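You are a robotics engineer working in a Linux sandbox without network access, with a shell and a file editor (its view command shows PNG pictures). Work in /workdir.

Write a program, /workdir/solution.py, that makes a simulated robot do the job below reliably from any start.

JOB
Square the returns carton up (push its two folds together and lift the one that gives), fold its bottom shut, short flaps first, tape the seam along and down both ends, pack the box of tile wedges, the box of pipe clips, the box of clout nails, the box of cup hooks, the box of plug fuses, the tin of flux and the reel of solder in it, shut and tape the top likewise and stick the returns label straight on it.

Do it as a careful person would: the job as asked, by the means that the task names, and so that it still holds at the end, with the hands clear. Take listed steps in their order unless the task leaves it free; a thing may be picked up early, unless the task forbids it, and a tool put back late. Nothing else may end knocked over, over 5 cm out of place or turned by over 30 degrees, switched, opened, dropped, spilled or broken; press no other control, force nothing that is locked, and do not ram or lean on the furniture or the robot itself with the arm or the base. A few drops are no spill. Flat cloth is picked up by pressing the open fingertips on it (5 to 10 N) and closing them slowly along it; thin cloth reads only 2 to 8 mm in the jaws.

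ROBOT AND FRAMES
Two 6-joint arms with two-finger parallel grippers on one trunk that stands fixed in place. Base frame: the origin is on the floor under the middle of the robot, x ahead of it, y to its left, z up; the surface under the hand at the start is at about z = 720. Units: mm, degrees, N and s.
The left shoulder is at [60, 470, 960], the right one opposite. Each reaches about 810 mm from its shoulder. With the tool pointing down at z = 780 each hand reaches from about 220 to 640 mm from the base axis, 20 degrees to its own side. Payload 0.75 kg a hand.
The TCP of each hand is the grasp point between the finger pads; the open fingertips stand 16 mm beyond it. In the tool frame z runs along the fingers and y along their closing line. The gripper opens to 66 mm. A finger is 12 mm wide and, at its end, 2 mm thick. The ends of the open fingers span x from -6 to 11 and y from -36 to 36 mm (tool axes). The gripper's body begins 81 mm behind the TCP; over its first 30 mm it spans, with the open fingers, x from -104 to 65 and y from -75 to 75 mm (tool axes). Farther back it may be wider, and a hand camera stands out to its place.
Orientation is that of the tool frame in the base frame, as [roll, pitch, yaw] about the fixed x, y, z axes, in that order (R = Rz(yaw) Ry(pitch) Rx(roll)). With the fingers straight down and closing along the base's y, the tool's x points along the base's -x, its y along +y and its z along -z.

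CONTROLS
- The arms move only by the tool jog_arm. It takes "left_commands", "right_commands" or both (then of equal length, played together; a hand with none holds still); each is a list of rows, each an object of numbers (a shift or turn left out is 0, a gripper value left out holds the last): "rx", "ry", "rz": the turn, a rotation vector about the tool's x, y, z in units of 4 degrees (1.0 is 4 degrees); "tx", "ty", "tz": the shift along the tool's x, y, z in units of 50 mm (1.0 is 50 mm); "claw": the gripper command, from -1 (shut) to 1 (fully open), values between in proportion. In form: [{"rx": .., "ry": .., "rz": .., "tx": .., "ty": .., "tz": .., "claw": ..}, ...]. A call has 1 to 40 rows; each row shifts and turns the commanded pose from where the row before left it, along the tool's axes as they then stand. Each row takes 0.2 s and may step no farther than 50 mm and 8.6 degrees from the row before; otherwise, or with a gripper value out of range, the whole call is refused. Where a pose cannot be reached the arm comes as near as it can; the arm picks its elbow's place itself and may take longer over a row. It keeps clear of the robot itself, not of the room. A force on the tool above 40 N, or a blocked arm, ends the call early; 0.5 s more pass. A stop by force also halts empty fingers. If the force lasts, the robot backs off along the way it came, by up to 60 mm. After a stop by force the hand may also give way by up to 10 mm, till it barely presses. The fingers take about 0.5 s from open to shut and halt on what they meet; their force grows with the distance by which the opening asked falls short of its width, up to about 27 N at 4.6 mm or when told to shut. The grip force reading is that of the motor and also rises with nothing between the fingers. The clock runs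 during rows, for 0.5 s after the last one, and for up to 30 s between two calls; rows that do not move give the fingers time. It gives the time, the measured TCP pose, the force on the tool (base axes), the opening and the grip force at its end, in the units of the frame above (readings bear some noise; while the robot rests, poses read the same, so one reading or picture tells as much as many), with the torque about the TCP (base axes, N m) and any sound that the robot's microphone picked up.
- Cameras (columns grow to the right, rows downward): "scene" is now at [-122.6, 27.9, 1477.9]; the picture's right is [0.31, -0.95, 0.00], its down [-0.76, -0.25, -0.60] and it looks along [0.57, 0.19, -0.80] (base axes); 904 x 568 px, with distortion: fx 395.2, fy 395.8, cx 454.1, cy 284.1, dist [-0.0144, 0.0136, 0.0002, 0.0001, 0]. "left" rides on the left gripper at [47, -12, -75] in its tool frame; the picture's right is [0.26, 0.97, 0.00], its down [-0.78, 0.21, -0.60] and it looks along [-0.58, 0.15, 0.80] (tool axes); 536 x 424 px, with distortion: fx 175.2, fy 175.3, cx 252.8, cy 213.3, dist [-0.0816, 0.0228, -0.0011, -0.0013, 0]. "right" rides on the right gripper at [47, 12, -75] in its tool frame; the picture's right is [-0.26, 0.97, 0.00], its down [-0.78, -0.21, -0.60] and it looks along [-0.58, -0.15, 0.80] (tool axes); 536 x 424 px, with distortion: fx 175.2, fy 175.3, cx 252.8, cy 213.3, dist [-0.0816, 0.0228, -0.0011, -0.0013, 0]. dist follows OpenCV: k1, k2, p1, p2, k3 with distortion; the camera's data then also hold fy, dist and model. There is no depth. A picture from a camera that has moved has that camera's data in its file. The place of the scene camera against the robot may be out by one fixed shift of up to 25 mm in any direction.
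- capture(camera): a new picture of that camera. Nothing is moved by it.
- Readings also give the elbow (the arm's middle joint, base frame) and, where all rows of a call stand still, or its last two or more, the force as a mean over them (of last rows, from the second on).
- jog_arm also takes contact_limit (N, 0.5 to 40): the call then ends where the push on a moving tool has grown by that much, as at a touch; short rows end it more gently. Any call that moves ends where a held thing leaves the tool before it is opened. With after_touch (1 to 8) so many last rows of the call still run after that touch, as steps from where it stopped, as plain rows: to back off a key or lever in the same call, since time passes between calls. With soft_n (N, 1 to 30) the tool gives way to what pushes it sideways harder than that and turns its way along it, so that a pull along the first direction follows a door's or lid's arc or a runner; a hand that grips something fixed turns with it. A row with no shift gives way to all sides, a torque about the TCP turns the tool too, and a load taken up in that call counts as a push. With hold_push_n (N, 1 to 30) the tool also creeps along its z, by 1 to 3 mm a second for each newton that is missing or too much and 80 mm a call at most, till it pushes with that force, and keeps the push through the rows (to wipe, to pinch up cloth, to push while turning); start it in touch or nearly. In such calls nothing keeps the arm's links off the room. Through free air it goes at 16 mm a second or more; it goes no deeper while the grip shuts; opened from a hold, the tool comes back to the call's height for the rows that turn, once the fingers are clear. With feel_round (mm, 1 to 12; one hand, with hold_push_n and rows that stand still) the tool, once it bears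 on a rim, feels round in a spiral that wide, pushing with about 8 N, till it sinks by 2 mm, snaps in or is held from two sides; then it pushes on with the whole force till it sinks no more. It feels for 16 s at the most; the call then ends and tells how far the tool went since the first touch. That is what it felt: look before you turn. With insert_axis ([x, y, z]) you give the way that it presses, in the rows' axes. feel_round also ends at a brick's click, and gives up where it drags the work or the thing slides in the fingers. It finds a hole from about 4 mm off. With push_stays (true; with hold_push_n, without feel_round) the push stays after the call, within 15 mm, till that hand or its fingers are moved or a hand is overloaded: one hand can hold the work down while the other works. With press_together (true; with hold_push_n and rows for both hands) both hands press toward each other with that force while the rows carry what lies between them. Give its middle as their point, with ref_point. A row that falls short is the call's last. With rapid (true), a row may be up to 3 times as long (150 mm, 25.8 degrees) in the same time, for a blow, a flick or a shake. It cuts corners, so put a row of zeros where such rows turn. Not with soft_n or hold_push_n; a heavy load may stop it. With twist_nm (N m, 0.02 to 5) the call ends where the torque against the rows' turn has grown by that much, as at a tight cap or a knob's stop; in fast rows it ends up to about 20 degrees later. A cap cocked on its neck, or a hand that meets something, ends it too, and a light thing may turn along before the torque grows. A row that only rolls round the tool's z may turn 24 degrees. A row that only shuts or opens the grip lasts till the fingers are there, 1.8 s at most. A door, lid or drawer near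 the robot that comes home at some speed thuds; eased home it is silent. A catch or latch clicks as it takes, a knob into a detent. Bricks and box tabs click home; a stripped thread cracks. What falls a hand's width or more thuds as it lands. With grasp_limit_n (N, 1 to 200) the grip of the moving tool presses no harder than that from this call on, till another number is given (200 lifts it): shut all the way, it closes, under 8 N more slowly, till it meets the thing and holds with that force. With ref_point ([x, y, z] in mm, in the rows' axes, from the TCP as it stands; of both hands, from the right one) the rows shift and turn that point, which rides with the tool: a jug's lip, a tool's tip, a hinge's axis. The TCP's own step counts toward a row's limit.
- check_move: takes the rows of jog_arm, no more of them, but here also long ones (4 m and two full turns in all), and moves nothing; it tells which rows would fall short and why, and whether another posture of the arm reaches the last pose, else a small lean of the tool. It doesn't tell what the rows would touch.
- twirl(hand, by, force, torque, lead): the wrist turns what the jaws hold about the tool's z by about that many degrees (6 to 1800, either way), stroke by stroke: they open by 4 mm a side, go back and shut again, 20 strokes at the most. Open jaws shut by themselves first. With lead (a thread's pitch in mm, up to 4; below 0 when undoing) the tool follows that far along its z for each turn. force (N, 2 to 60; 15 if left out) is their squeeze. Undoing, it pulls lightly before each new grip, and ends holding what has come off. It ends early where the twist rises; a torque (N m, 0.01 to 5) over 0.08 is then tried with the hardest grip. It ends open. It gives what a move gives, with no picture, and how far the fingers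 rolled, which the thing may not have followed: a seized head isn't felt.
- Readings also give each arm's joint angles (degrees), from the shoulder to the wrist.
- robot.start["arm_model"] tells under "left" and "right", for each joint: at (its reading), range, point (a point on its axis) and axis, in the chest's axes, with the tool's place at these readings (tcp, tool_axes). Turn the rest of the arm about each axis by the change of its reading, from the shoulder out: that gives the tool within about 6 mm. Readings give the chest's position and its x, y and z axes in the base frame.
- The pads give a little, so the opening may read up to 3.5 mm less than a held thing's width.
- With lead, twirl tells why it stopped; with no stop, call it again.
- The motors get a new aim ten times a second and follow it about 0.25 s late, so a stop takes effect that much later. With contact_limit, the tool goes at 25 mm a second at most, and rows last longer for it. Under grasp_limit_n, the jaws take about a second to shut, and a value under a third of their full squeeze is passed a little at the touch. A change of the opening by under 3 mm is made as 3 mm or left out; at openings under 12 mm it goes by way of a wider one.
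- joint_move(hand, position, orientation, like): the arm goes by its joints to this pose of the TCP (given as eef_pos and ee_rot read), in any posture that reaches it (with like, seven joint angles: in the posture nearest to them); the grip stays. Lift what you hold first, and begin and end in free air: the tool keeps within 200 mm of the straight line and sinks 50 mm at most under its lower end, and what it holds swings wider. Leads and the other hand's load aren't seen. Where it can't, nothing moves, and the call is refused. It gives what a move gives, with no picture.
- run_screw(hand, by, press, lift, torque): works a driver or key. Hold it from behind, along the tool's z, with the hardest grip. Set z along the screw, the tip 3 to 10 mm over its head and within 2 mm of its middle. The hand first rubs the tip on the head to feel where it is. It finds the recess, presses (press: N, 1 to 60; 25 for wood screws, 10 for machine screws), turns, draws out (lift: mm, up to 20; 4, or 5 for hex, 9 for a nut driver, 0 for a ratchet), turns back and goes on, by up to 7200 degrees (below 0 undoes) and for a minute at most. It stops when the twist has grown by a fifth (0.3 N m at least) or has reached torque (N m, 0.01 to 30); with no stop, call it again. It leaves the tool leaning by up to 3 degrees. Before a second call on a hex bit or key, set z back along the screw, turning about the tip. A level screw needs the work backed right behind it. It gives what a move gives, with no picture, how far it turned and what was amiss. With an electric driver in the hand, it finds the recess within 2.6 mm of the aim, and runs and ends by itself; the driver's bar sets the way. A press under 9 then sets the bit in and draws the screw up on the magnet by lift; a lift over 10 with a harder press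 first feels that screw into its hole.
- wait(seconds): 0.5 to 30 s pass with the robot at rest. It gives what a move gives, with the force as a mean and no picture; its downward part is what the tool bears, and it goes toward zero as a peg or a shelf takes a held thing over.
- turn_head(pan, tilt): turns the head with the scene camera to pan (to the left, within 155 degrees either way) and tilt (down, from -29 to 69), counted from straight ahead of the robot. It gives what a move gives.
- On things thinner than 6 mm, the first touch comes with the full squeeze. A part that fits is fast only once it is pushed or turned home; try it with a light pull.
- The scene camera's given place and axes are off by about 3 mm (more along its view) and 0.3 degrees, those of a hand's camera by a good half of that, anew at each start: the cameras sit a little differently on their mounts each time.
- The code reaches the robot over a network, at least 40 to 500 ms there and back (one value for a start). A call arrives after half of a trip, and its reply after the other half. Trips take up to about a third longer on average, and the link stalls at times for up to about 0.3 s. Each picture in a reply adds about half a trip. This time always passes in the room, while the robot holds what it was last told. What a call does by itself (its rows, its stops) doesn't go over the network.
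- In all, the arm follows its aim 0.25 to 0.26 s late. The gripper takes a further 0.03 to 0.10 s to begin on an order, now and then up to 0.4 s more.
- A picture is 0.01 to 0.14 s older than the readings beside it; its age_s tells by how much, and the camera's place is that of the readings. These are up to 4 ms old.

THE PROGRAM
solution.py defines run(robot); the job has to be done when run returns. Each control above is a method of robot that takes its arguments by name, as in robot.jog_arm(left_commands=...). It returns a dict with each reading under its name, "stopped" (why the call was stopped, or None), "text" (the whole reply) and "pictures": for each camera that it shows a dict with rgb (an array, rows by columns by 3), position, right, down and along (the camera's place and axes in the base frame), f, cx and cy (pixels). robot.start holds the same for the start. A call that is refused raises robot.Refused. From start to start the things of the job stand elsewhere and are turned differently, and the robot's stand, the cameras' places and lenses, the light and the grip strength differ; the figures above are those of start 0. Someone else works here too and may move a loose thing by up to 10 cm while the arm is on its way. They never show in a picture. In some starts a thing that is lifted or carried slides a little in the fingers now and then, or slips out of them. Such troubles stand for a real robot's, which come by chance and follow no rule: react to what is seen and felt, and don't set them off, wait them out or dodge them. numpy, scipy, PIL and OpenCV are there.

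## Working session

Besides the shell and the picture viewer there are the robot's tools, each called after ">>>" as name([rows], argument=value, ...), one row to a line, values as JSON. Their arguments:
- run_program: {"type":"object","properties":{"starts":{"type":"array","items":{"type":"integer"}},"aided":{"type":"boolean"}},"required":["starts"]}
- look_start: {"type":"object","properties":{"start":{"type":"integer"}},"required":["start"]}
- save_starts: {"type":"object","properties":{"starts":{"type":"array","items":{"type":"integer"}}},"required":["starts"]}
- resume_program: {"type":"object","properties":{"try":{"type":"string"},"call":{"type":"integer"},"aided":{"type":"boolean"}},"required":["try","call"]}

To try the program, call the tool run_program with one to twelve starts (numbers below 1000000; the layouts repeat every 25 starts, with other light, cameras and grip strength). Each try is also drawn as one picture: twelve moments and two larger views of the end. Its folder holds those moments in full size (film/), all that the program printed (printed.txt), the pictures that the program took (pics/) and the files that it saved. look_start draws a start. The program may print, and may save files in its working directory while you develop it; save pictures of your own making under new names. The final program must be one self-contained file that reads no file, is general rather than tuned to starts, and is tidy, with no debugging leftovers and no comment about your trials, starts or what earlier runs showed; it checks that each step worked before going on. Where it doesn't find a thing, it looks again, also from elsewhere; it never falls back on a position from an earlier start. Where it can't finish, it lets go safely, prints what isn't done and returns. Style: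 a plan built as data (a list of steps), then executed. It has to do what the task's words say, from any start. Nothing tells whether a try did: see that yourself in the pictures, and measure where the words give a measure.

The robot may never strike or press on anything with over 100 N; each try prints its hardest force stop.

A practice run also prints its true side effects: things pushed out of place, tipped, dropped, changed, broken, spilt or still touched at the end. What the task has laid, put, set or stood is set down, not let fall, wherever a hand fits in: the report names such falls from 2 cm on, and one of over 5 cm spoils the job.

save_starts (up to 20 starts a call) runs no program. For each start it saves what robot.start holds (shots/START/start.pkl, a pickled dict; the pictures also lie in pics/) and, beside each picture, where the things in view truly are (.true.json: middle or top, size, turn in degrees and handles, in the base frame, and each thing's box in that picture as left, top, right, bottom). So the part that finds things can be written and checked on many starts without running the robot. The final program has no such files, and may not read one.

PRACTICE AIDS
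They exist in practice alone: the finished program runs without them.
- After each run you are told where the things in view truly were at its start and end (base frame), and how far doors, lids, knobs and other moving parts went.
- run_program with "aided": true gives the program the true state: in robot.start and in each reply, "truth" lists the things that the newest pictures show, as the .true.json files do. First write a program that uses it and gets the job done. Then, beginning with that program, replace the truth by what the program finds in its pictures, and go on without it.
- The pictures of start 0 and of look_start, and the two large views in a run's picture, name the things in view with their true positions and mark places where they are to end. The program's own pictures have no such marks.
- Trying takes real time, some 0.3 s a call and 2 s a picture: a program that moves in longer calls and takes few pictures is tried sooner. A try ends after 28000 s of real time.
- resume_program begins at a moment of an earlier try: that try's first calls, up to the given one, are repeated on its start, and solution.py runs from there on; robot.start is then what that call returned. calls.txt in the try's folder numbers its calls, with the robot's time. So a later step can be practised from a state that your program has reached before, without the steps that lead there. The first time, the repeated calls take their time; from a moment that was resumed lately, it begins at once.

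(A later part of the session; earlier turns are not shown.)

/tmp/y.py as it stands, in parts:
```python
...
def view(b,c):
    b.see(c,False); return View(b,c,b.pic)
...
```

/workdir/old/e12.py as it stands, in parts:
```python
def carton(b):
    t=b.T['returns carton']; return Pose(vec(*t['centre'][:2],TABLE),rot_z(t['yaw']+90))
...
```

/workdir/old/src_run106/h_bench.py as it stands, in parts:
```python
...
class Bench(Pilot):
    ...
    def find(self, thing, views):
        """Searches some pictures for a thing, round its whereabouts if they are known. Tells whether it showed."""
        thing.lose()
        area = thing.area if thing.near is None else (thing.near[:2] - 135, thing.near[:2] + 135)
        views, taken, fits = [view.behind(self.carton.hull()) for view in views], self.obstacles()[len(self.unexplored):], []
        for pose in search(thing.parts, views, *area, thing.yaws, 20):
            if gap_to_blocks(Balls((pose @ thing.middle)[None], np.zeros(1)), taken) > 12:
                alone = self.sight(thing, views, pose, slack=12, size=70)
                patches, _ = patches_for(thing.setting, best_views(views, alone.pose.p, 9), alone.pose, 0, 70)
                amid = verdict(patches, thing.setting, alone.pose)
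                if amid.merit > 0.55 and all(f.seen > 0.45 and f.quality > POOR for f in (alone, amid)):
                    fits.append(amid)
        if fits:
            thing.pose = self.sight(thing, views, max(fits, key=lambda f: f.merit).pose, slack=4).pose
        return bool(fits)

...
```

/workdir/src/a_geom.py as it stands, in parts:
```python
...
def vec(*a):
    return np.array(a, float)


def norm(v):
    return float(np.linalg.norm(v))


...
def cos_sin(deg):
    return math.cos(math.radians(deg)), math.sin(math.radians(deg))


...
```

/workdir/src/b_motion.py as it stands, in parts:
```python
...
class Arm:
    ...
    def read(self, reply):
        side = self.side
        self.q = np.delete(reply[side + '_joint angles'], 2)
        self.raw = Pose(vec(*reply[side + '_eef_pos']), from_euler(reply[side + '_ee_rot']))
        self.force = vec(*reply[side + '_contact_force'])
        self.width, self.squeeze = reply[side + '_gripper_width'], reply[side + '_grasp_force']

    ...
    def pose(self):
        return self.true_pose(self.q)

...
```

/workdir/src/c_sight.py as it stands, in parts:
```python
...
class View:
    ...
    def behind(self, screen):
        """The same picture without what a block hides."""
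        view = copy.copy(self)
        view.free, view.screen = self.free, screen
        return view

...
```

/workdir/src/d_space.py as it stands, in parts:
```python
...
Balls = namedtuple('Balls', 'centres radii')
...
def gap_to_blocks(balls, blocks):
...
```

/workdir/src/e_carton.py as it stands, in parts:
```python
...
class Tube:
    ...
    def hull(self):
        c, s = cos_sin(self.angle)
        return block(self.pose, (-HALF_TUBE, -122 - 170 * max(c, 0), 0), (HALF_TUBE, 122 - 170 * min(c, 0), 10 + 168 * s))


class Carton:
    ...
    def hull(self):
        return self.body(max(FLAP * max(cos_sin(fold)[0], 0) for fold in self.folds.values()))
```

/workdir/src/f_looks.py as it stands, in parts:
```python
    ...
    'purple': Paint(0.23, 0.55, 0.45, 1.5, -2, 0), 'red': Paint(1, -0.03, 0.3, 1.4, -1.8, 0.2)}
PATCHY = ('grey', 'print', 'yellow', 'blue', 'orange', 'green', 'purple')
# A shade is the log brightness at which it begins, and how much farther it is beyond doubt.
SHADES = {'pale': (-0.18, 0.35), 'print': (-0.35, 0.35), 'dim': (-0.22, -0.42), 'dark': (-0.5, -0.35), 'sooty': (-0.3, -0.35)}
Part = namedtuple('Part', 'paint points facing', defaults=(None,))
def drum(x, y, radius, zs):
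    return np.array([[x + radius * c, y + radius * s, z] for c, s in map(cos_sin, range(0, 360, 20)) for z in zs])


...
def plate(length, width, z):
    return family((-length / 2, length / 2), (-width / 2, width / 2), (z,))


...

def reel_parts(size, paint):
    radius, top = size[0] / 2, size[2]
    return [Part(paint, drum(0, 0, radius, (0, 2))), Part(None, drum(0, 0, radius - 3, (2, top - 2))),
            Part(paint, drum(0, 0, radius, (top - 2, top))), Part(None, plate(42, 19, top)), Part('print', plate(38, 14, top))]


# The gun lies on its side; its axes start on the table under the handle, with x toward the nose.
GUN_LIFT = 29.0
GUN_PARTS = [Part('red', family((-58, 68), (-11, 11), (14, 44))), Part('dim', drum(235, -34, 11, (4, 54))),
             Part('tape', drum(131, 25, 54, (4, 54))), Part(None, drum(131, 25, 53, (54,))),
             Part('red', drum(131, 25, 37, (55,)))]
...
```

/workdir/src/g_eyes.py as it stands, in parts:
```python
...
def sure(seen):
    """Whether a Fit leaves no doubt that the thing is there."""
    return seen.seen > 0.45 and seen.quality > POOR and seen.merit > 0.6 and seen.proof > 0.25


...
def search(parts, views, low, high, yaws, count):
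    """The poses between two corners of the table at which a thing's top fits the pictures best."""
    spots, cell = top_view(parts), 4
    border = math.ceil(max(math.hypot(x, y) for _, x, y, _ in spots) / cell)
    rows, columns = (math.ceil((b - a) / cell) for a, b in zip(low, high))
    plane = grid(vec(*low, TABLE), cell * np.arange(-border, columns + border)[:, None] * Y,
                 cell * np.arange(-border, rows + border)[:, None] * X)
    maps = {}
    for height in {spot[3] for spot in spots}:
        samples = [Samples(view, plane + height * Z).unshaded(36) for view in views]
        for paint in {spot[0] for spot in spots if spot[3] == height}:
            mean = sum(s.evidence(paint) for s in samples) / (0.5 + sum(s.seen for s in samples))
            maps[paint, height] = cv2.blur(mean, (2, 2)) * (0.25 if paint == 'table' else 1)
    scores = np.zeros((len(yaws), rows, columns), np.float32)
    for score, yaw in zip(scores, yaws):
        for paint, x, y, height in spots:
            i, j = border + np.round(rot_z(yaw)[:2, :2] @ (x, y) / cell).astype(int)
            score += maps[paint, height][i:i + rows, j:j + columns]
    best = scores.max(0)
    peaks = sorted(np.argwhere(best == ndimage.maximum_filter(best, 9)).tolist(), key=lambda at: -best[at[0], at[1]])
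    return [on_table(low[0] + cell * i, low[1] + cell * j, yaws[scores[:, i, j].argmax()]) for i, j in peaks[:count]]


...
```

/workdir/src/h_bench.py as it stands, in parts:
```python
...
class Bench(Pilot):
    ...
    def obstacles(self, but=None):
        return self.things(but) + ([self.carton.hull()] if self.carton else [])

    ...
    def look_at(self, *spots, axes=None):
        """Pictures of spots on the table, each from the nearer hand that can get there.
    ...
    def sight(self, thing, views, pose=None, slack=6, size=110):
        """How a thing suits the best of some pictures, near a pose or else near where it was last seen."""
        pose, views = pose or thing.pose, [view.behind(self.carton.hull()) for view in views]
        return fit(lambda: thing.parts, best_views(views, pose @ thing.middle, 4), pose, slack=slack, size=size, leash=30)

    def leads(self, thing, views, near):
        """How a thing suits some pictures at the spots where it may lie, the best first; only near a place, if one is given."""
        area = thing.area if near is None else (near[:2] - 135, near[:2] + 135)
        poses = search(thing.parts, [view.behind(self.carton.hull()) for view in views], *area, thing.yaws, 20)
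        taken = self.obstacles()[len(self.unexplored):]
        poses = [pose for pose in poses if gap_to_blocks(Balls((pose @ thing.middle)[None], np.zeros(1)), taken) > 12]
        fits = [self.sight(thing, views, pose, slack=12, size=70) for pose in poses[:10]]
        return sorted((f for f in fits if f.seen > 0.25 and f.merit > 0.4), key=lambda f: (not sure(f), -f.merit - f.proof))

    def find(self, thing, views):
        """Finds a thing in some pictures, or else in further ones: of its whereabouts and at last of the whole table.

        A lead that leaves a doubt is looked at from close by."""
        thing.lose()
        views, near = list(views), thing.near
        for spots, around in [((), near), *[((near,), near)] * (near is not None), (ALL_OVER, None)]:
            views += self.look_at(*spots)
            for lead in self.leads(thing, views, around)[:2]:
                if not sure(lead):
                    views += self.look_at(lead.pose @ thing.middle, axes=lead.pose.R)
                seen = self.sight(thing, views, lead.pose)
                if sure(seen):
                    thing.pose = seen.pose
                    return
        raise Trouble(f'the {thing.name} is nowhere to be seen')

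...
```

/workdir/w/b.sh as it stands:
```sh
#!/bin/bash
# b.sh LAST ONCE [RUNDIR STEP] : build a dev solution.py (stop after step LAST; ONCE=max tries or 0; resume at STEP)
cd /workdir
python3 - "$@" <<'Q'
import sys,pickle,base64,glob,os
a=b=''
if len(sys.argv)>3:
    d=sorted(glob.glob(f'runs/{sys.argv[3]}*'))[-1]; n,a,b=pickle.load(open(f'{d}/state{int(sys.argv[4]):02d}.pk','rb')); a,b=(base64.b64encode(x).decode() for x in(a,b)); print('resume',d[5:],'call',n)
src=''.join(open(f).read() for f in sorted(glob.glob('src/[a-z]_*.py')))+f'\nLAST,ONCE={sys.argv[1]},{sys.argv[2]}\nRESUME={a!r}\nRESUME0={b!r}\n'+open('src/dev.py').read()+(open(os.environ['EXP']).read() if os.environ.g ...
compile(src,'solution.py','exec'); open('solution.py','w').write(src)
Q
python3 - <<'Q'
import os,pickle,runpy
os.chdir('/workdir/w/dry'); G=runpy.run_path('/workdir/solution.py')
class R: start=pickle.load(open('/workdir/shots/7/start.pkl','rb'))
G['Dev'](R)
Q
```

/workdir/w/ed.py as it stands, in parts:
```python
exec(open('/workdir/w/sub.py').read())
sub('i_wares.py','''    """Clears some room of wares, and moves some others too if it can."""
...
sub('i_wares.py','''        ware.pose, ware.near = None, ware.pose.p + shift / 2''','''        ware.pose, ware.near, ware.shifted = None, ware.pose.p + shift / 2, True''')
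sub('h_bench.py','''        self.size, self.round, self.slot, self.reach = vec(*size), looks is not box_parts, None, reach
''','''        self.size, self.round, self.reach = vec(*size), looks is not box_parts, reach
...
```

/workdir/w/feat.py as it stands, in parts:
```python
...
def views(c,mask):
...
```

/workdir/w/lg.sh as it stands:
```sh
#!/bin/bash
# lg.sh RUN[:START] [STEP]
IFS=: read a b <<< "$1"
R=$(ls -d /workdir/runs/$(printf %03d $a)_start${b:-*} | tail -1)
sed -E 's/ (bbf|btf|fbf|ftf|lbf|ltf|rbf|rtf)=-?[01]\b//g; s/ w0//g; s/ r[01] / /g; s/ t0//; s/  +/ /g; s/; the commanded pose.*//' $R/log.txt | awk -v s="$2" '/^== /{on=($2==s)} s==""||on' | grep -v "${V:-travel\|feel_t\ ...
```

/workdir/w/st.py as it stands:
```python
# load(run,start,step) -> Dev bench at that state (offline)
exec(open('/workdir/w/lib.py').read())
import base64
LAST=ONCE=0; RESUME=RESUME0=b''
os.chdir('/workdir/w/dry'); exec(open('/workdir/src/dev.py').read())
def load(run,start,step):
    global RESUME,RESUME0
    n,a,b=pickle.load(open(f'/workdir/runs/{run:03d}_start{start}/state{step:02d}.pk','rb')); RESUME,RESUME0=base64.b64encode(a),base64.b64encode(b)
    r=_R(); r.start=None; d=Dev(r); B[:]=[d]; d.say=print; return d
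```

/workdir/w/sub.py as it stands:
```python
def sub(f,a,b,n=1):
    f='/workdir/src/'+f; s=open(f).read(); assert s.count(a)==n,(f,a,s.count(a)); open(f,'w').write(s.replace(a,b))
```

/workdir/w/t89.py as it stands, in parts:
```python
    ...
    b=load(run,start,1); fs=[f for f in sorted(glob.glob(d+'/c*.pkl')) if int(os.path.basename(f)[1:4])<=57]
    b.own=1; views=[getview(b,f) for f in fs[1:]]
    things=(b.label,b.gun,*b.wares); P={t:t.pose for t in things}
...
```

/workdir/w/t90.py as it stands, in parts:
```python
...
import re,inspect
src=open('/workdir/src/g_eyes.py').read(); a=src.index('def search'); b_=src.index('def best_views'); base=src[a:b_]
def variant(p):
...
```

View /workdir/w/m.jpg

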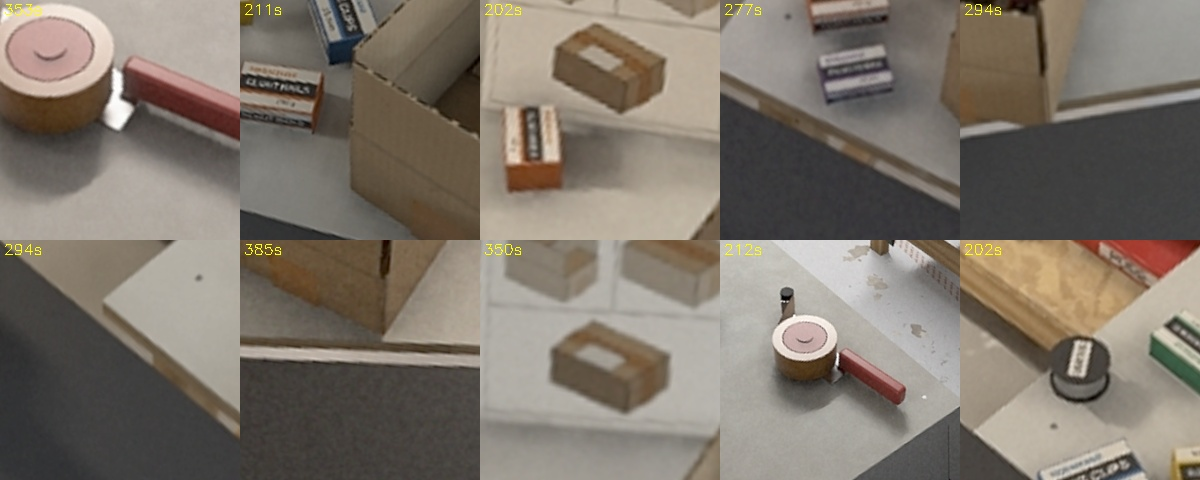

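```bash
cd /workdir; export OMP_NUM_THREADS=1 OPENBLAS_NUM_THREADS=1; python3 - <<'E'
exec(open('/workdir/w/sub.py').read())
s=open('/workdir/src/f_looks.py').read(); a=s.index("def reel_parts"); b=s.index("# The gun lies on its side")
new='''def reel_parts(size, paint):
    """A reel is told from a shadow by its label and by lighter spots all round it."""
    radius, top = size[0] / 2, size[2]
    return [Part(paint, drum(0, 0, radius, (0, 2))),
            *(Part('light', drum(*(radius + 12) * vec(*cos_sin(bearing)), 6, (0,))) for bearing in range(0, 360, 45)),
            Part(None, drum(0, 0, radius - 3, (2, top - 2))), Part(paint, drum(0, 0, radius, (top - 2, top))),
            Part(None, plate(42, 19, top)), Part('print', plate(38, 14, top))]


'''
open('/workdir/src/f_looks.py','w').write(s[:a]+new+s[b:])
sub('f_looks.py',"PATCHY = ('grey', 'print',","PATCHY = ('grey', 'light', 'print',")
sub('f_looks.py',"SHADES = {'pale': (-0.18, 0.35), 'print': (-0.35, 0.35), 'dim'","SHADES = {'pale': (-0.18, 0.35), 'print': (-0.35, 0.35), 'light': (-0.5, 0.25),\n          'dim'")
sub('g_eyes.py',"""            maps[paint, height] = cv2.blur(mean, (2, 2)) * (0.25 if paint == 'table' else 1)
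""","""            weight = (0.25 if paint in ('table', 'light') else 1) / sum(spot[0] == paint for spot in spots) ** 0.7
            maps[paint, height] = weight * cv2.blur(mean, (2, 2))
""")
sub('g_eyes.py',"return seen.seen > 0.45 and seen.quality","return seen.seen > 0.5 and seen.quality")
sub('h_bench.py',"""        poses = search(thing.parts, [view.behind(self.carton.hull()) for view in views], *area, thing.yaws, 20)
        taken = self.obstacles()[len(self.unexplored):]
        poses = [pose for pose in poses if gap_to_blocks(Balls((pose @ thing.middle)[None], np.zeros(1)), taken) > 12]
        fits = [self.sight(thing, views, pose, slack=12, size=70) for pose in poses[:10]]
""","""        views, taken, fits = [view.behind(self.carton.hull()) for view in views], self.obstacles()[len(self.unexplored):], []
        for some in [views[:1], views][:len(views)]:
            poses = [pose for pose in search(thing.parts, some, *area, thing.yaws, 20)
                     if gap_to_blocks(Balls((pose @ thing.middle)[None], np.zeros(1)), taken) > 12]
            fits += [self.sight(thing, views, pose, slack=12, size=70) for pose in poses[:8]
                     if all(norm(pose.p - f.pose.p) > 8 for f in fits)]
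""")
sub('h_bench.py','''        """How a thing suits some pictures at the spots where it may lie, the best first; only near a place, if one is given."""''',
'''        """How a thing suits some pictures at the spots where it may lie, the best first; only near a place, if one is given.

        The first picture is the scene camera's. It is also searched alone, since less is hidden in it."""''')
sub('h_bench.py','''        A lead that leaves a doubt is looked at from close by."""''','''        A lead that leaves a doubt, or that only one picture shows, is looked at from close by."""''')
sub('h_bench.py',"""                if not sure(lead):
                    views += self.look_at(lead.pose @ thing.middle, axes=lead.pose.R)
                seen = self.sight(thing, views, lead.pose)
                if sure(seen):
                    thing.pose = seen.pose
                    return
""","""                close = [] if sure(lead) and len(views) > 1 else self.look_at(lead.pose @ thing.middle, axes=lead.pose.R)
                views += close
                for seen in (self.sight(thing, some, lead.pose) for some in (views, close) if some):
                    if sure(seen):
                        thing.pose = seen.pose
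                        return
""")
E
sed -i 's/views=\[getview(b,f) for f in fs\[1:\]\]/views=[getview(b,f) for f in fs[1:]]; views=views[-1:]+views[:-1]/; s/if k==.FALSE. or kind==.surve. and k!=.sure. or/if k=="FALSE" or kind=="surve" and k not in("sure","lead") or/' w/t89.py
(timeout 570 python3 w/t89.py 0 > w/o0.txt 2>&1 &); timeout 570 python3 w/t89.py 1 > w/o1.txt 2>&1; sleep 12; cut -c1-300 w/o0.txt w/o1.txt
```

```text
(106, 156, 'scene8') tape gun none [ 338. -459.  720.] []
(106, 156, 'scene15') tape gun none [ 338. -459.  720.] []
(106, 158, 'scene8') reel of solder none [ 568. -393.  720.] []
(106, 161, 'survey') box of cup hooks second [411. 349. 720.] ['447,227,89 q0.34 m0.79 p0.00 s1.00', '412,351,85 q0.61 m0.64 p0.07 s1.00']
(106, 161, 'survey') reel of solder falselead [246. 303. 720.] ['330,409,40 q0.43 m1.04 p0.40 s1.00', '739,-269,82 q0.24 m0.42 p0.20 s1.00']
(106, 161, 'scene8') box of pipe clips none [246. 318. 720.] []
(106, 161, 'scene8') reel of solder FALSE [255. 300. 720.] ['329,409,34 q0.87 m1.38 p0.83 s1.00', '757,-282,81 q0.27 m0.73 p0.23 s1.00']
(104, 140, 'scene8') reel of solder FALSE [ 638. -126.  720.] ['239,187,106 q0.34 m0.88 p0.31 s0.68', '698,-146,88 q0.25 m0.79 p0.21 s0.90']
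(104, 142, 'scene8') box of plug fuses falselead [619.  89. 720.] ['242,-119,84 q0.37 m0.81 p0.00 s0.85']
(104, 144, 'scene8') reel of solder falselead [562.  59. 720.] ['728,-343,85 q0.17 m0.68 p0.13 s1.00', '558,95,-7 q0.15 m0.63 p0.11 s0.81']
(97, 138, 'scene8') reel of solder FALSE [621. -99. 720.] ['630,218,97 q0.36 m0.67 p0.32 s1.00', '740,-335,164 q-0.00 m0.40 p-0.04 s1.00']
(95, 126, 'survey') tin of flux none [316.  58. 720.] []
[(('gone', 'falselead'), 20), (('gone', 'none'), 50), (('scene', 'FALSE'), 3), (('scene', 'falselead'), 2), (('scene', 'lead'), 12), (('scene', 'none'), 4), (('scene', 'sure'), 77), (('surve', 'falselead'), 1), (('surve', 'lead'), 19), (('surve', 'none'), 1), (('surve', 'second'), 1), (('surve', 'su
(106, 157, 'scene8') box of plug fuses none [ 300. -444.  720.] []
[(('gone', 'falselead'), 28), (('gone', 'none'), 42), (('scene', 'lead'), 15), (('scene', 'none'), 1), (('scene', 'sure'), 74), (('surve', 'lead'), 9), (('surve', 'sure'), 117)]
```

```bash
cd /workdir; W=150 w/lg.sh 95:126 0 | grep "find"; python3 w/t84.py 106 6,17 150 151 153 154 156 157 158 159
```

```text
== 0 find the things n=0 t=0 cpu=0
 find returns label 13 672,-367,-27 q0.55 err -4,2,0
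 find tape gun 13 328,-545,23 q0.54 err -4,3,0
 find box of tile wedges 13 614,194,79 q0.64 err -4,1,0
 find box of pipe clips 13 265,170,97 q0.65 err -2,1,0
 find box of clout nails 13 579,-33,40 q0.71 err -3,1,-2
 find box of cup hooks 13 371,197,40 q0.71 err -2,1,0
 find box of plug fuses 13 475,252,52 q0.73 err -2,1,0
 find tin of flux 13 316,58,130 q0.66 err -2,1,0
 find reel of solder 13 387,280,176 q0.86 err -3,0,0
(360, 1200, 3)
```

View /workdir/w/m.jpg

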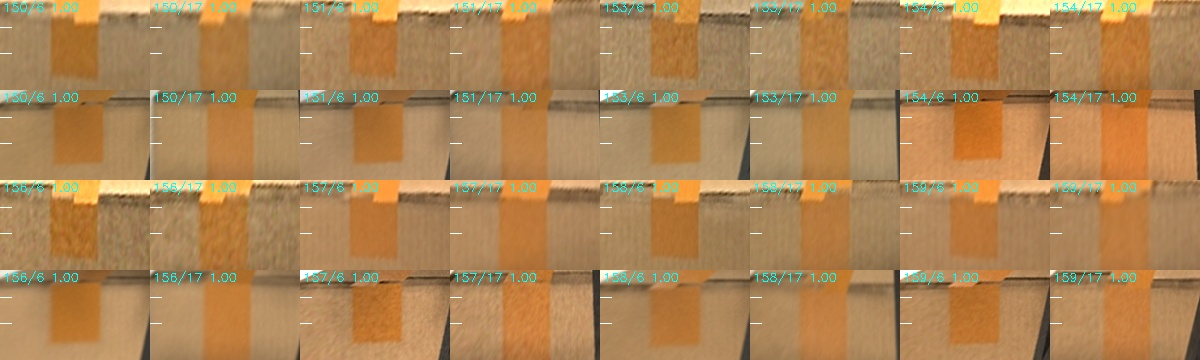

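```bash
cd /workdir; export OMP_NUM_THREADS=1 OPENBLAS_NUM_THREADS=1; python3 w/off.py "[2,11,24]" 2>&1 | cut -c1-250; w/b.sh 20 0; ls -la solution.py; grep -c "" solution.py; tail -3 solution.py
```

```text
2 T4l1.8 K(0,15,11) !3:3.1 !6:5.5 p0l2.7 p1l4.4 p2l2.4 p3l2.8 p4l2.5 p5l1.9 p6l2.3 drawr1.1 L-38 !17:5.6  | 850s 70pics cpu19
11 !6:5.5 p0l3.1 p1l4.1 p2l3.9 p3l2.6 p4l2.9 p5l2.0 p6l2.5 drawr1.1 L-38 !17:5.6  | 811s 68pics cpu20
24 T2l2.1 T0l3.9 T1l7.3 K(-30,75,12) !6:5.5 p0l2.5 p1l5.9 p2l2.0 p3l3.5 p4l4.2 p5l2.3 p6l2.4 drawr1.1 L-38 !17:5.6  | 903s 74pics cpu25
-rw-r--r-- 1 agent agent 145175 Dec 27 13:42 solution.py
2971
_take=take_gun
def take_gun(b):
    _take(b); b.capture('scene')
```

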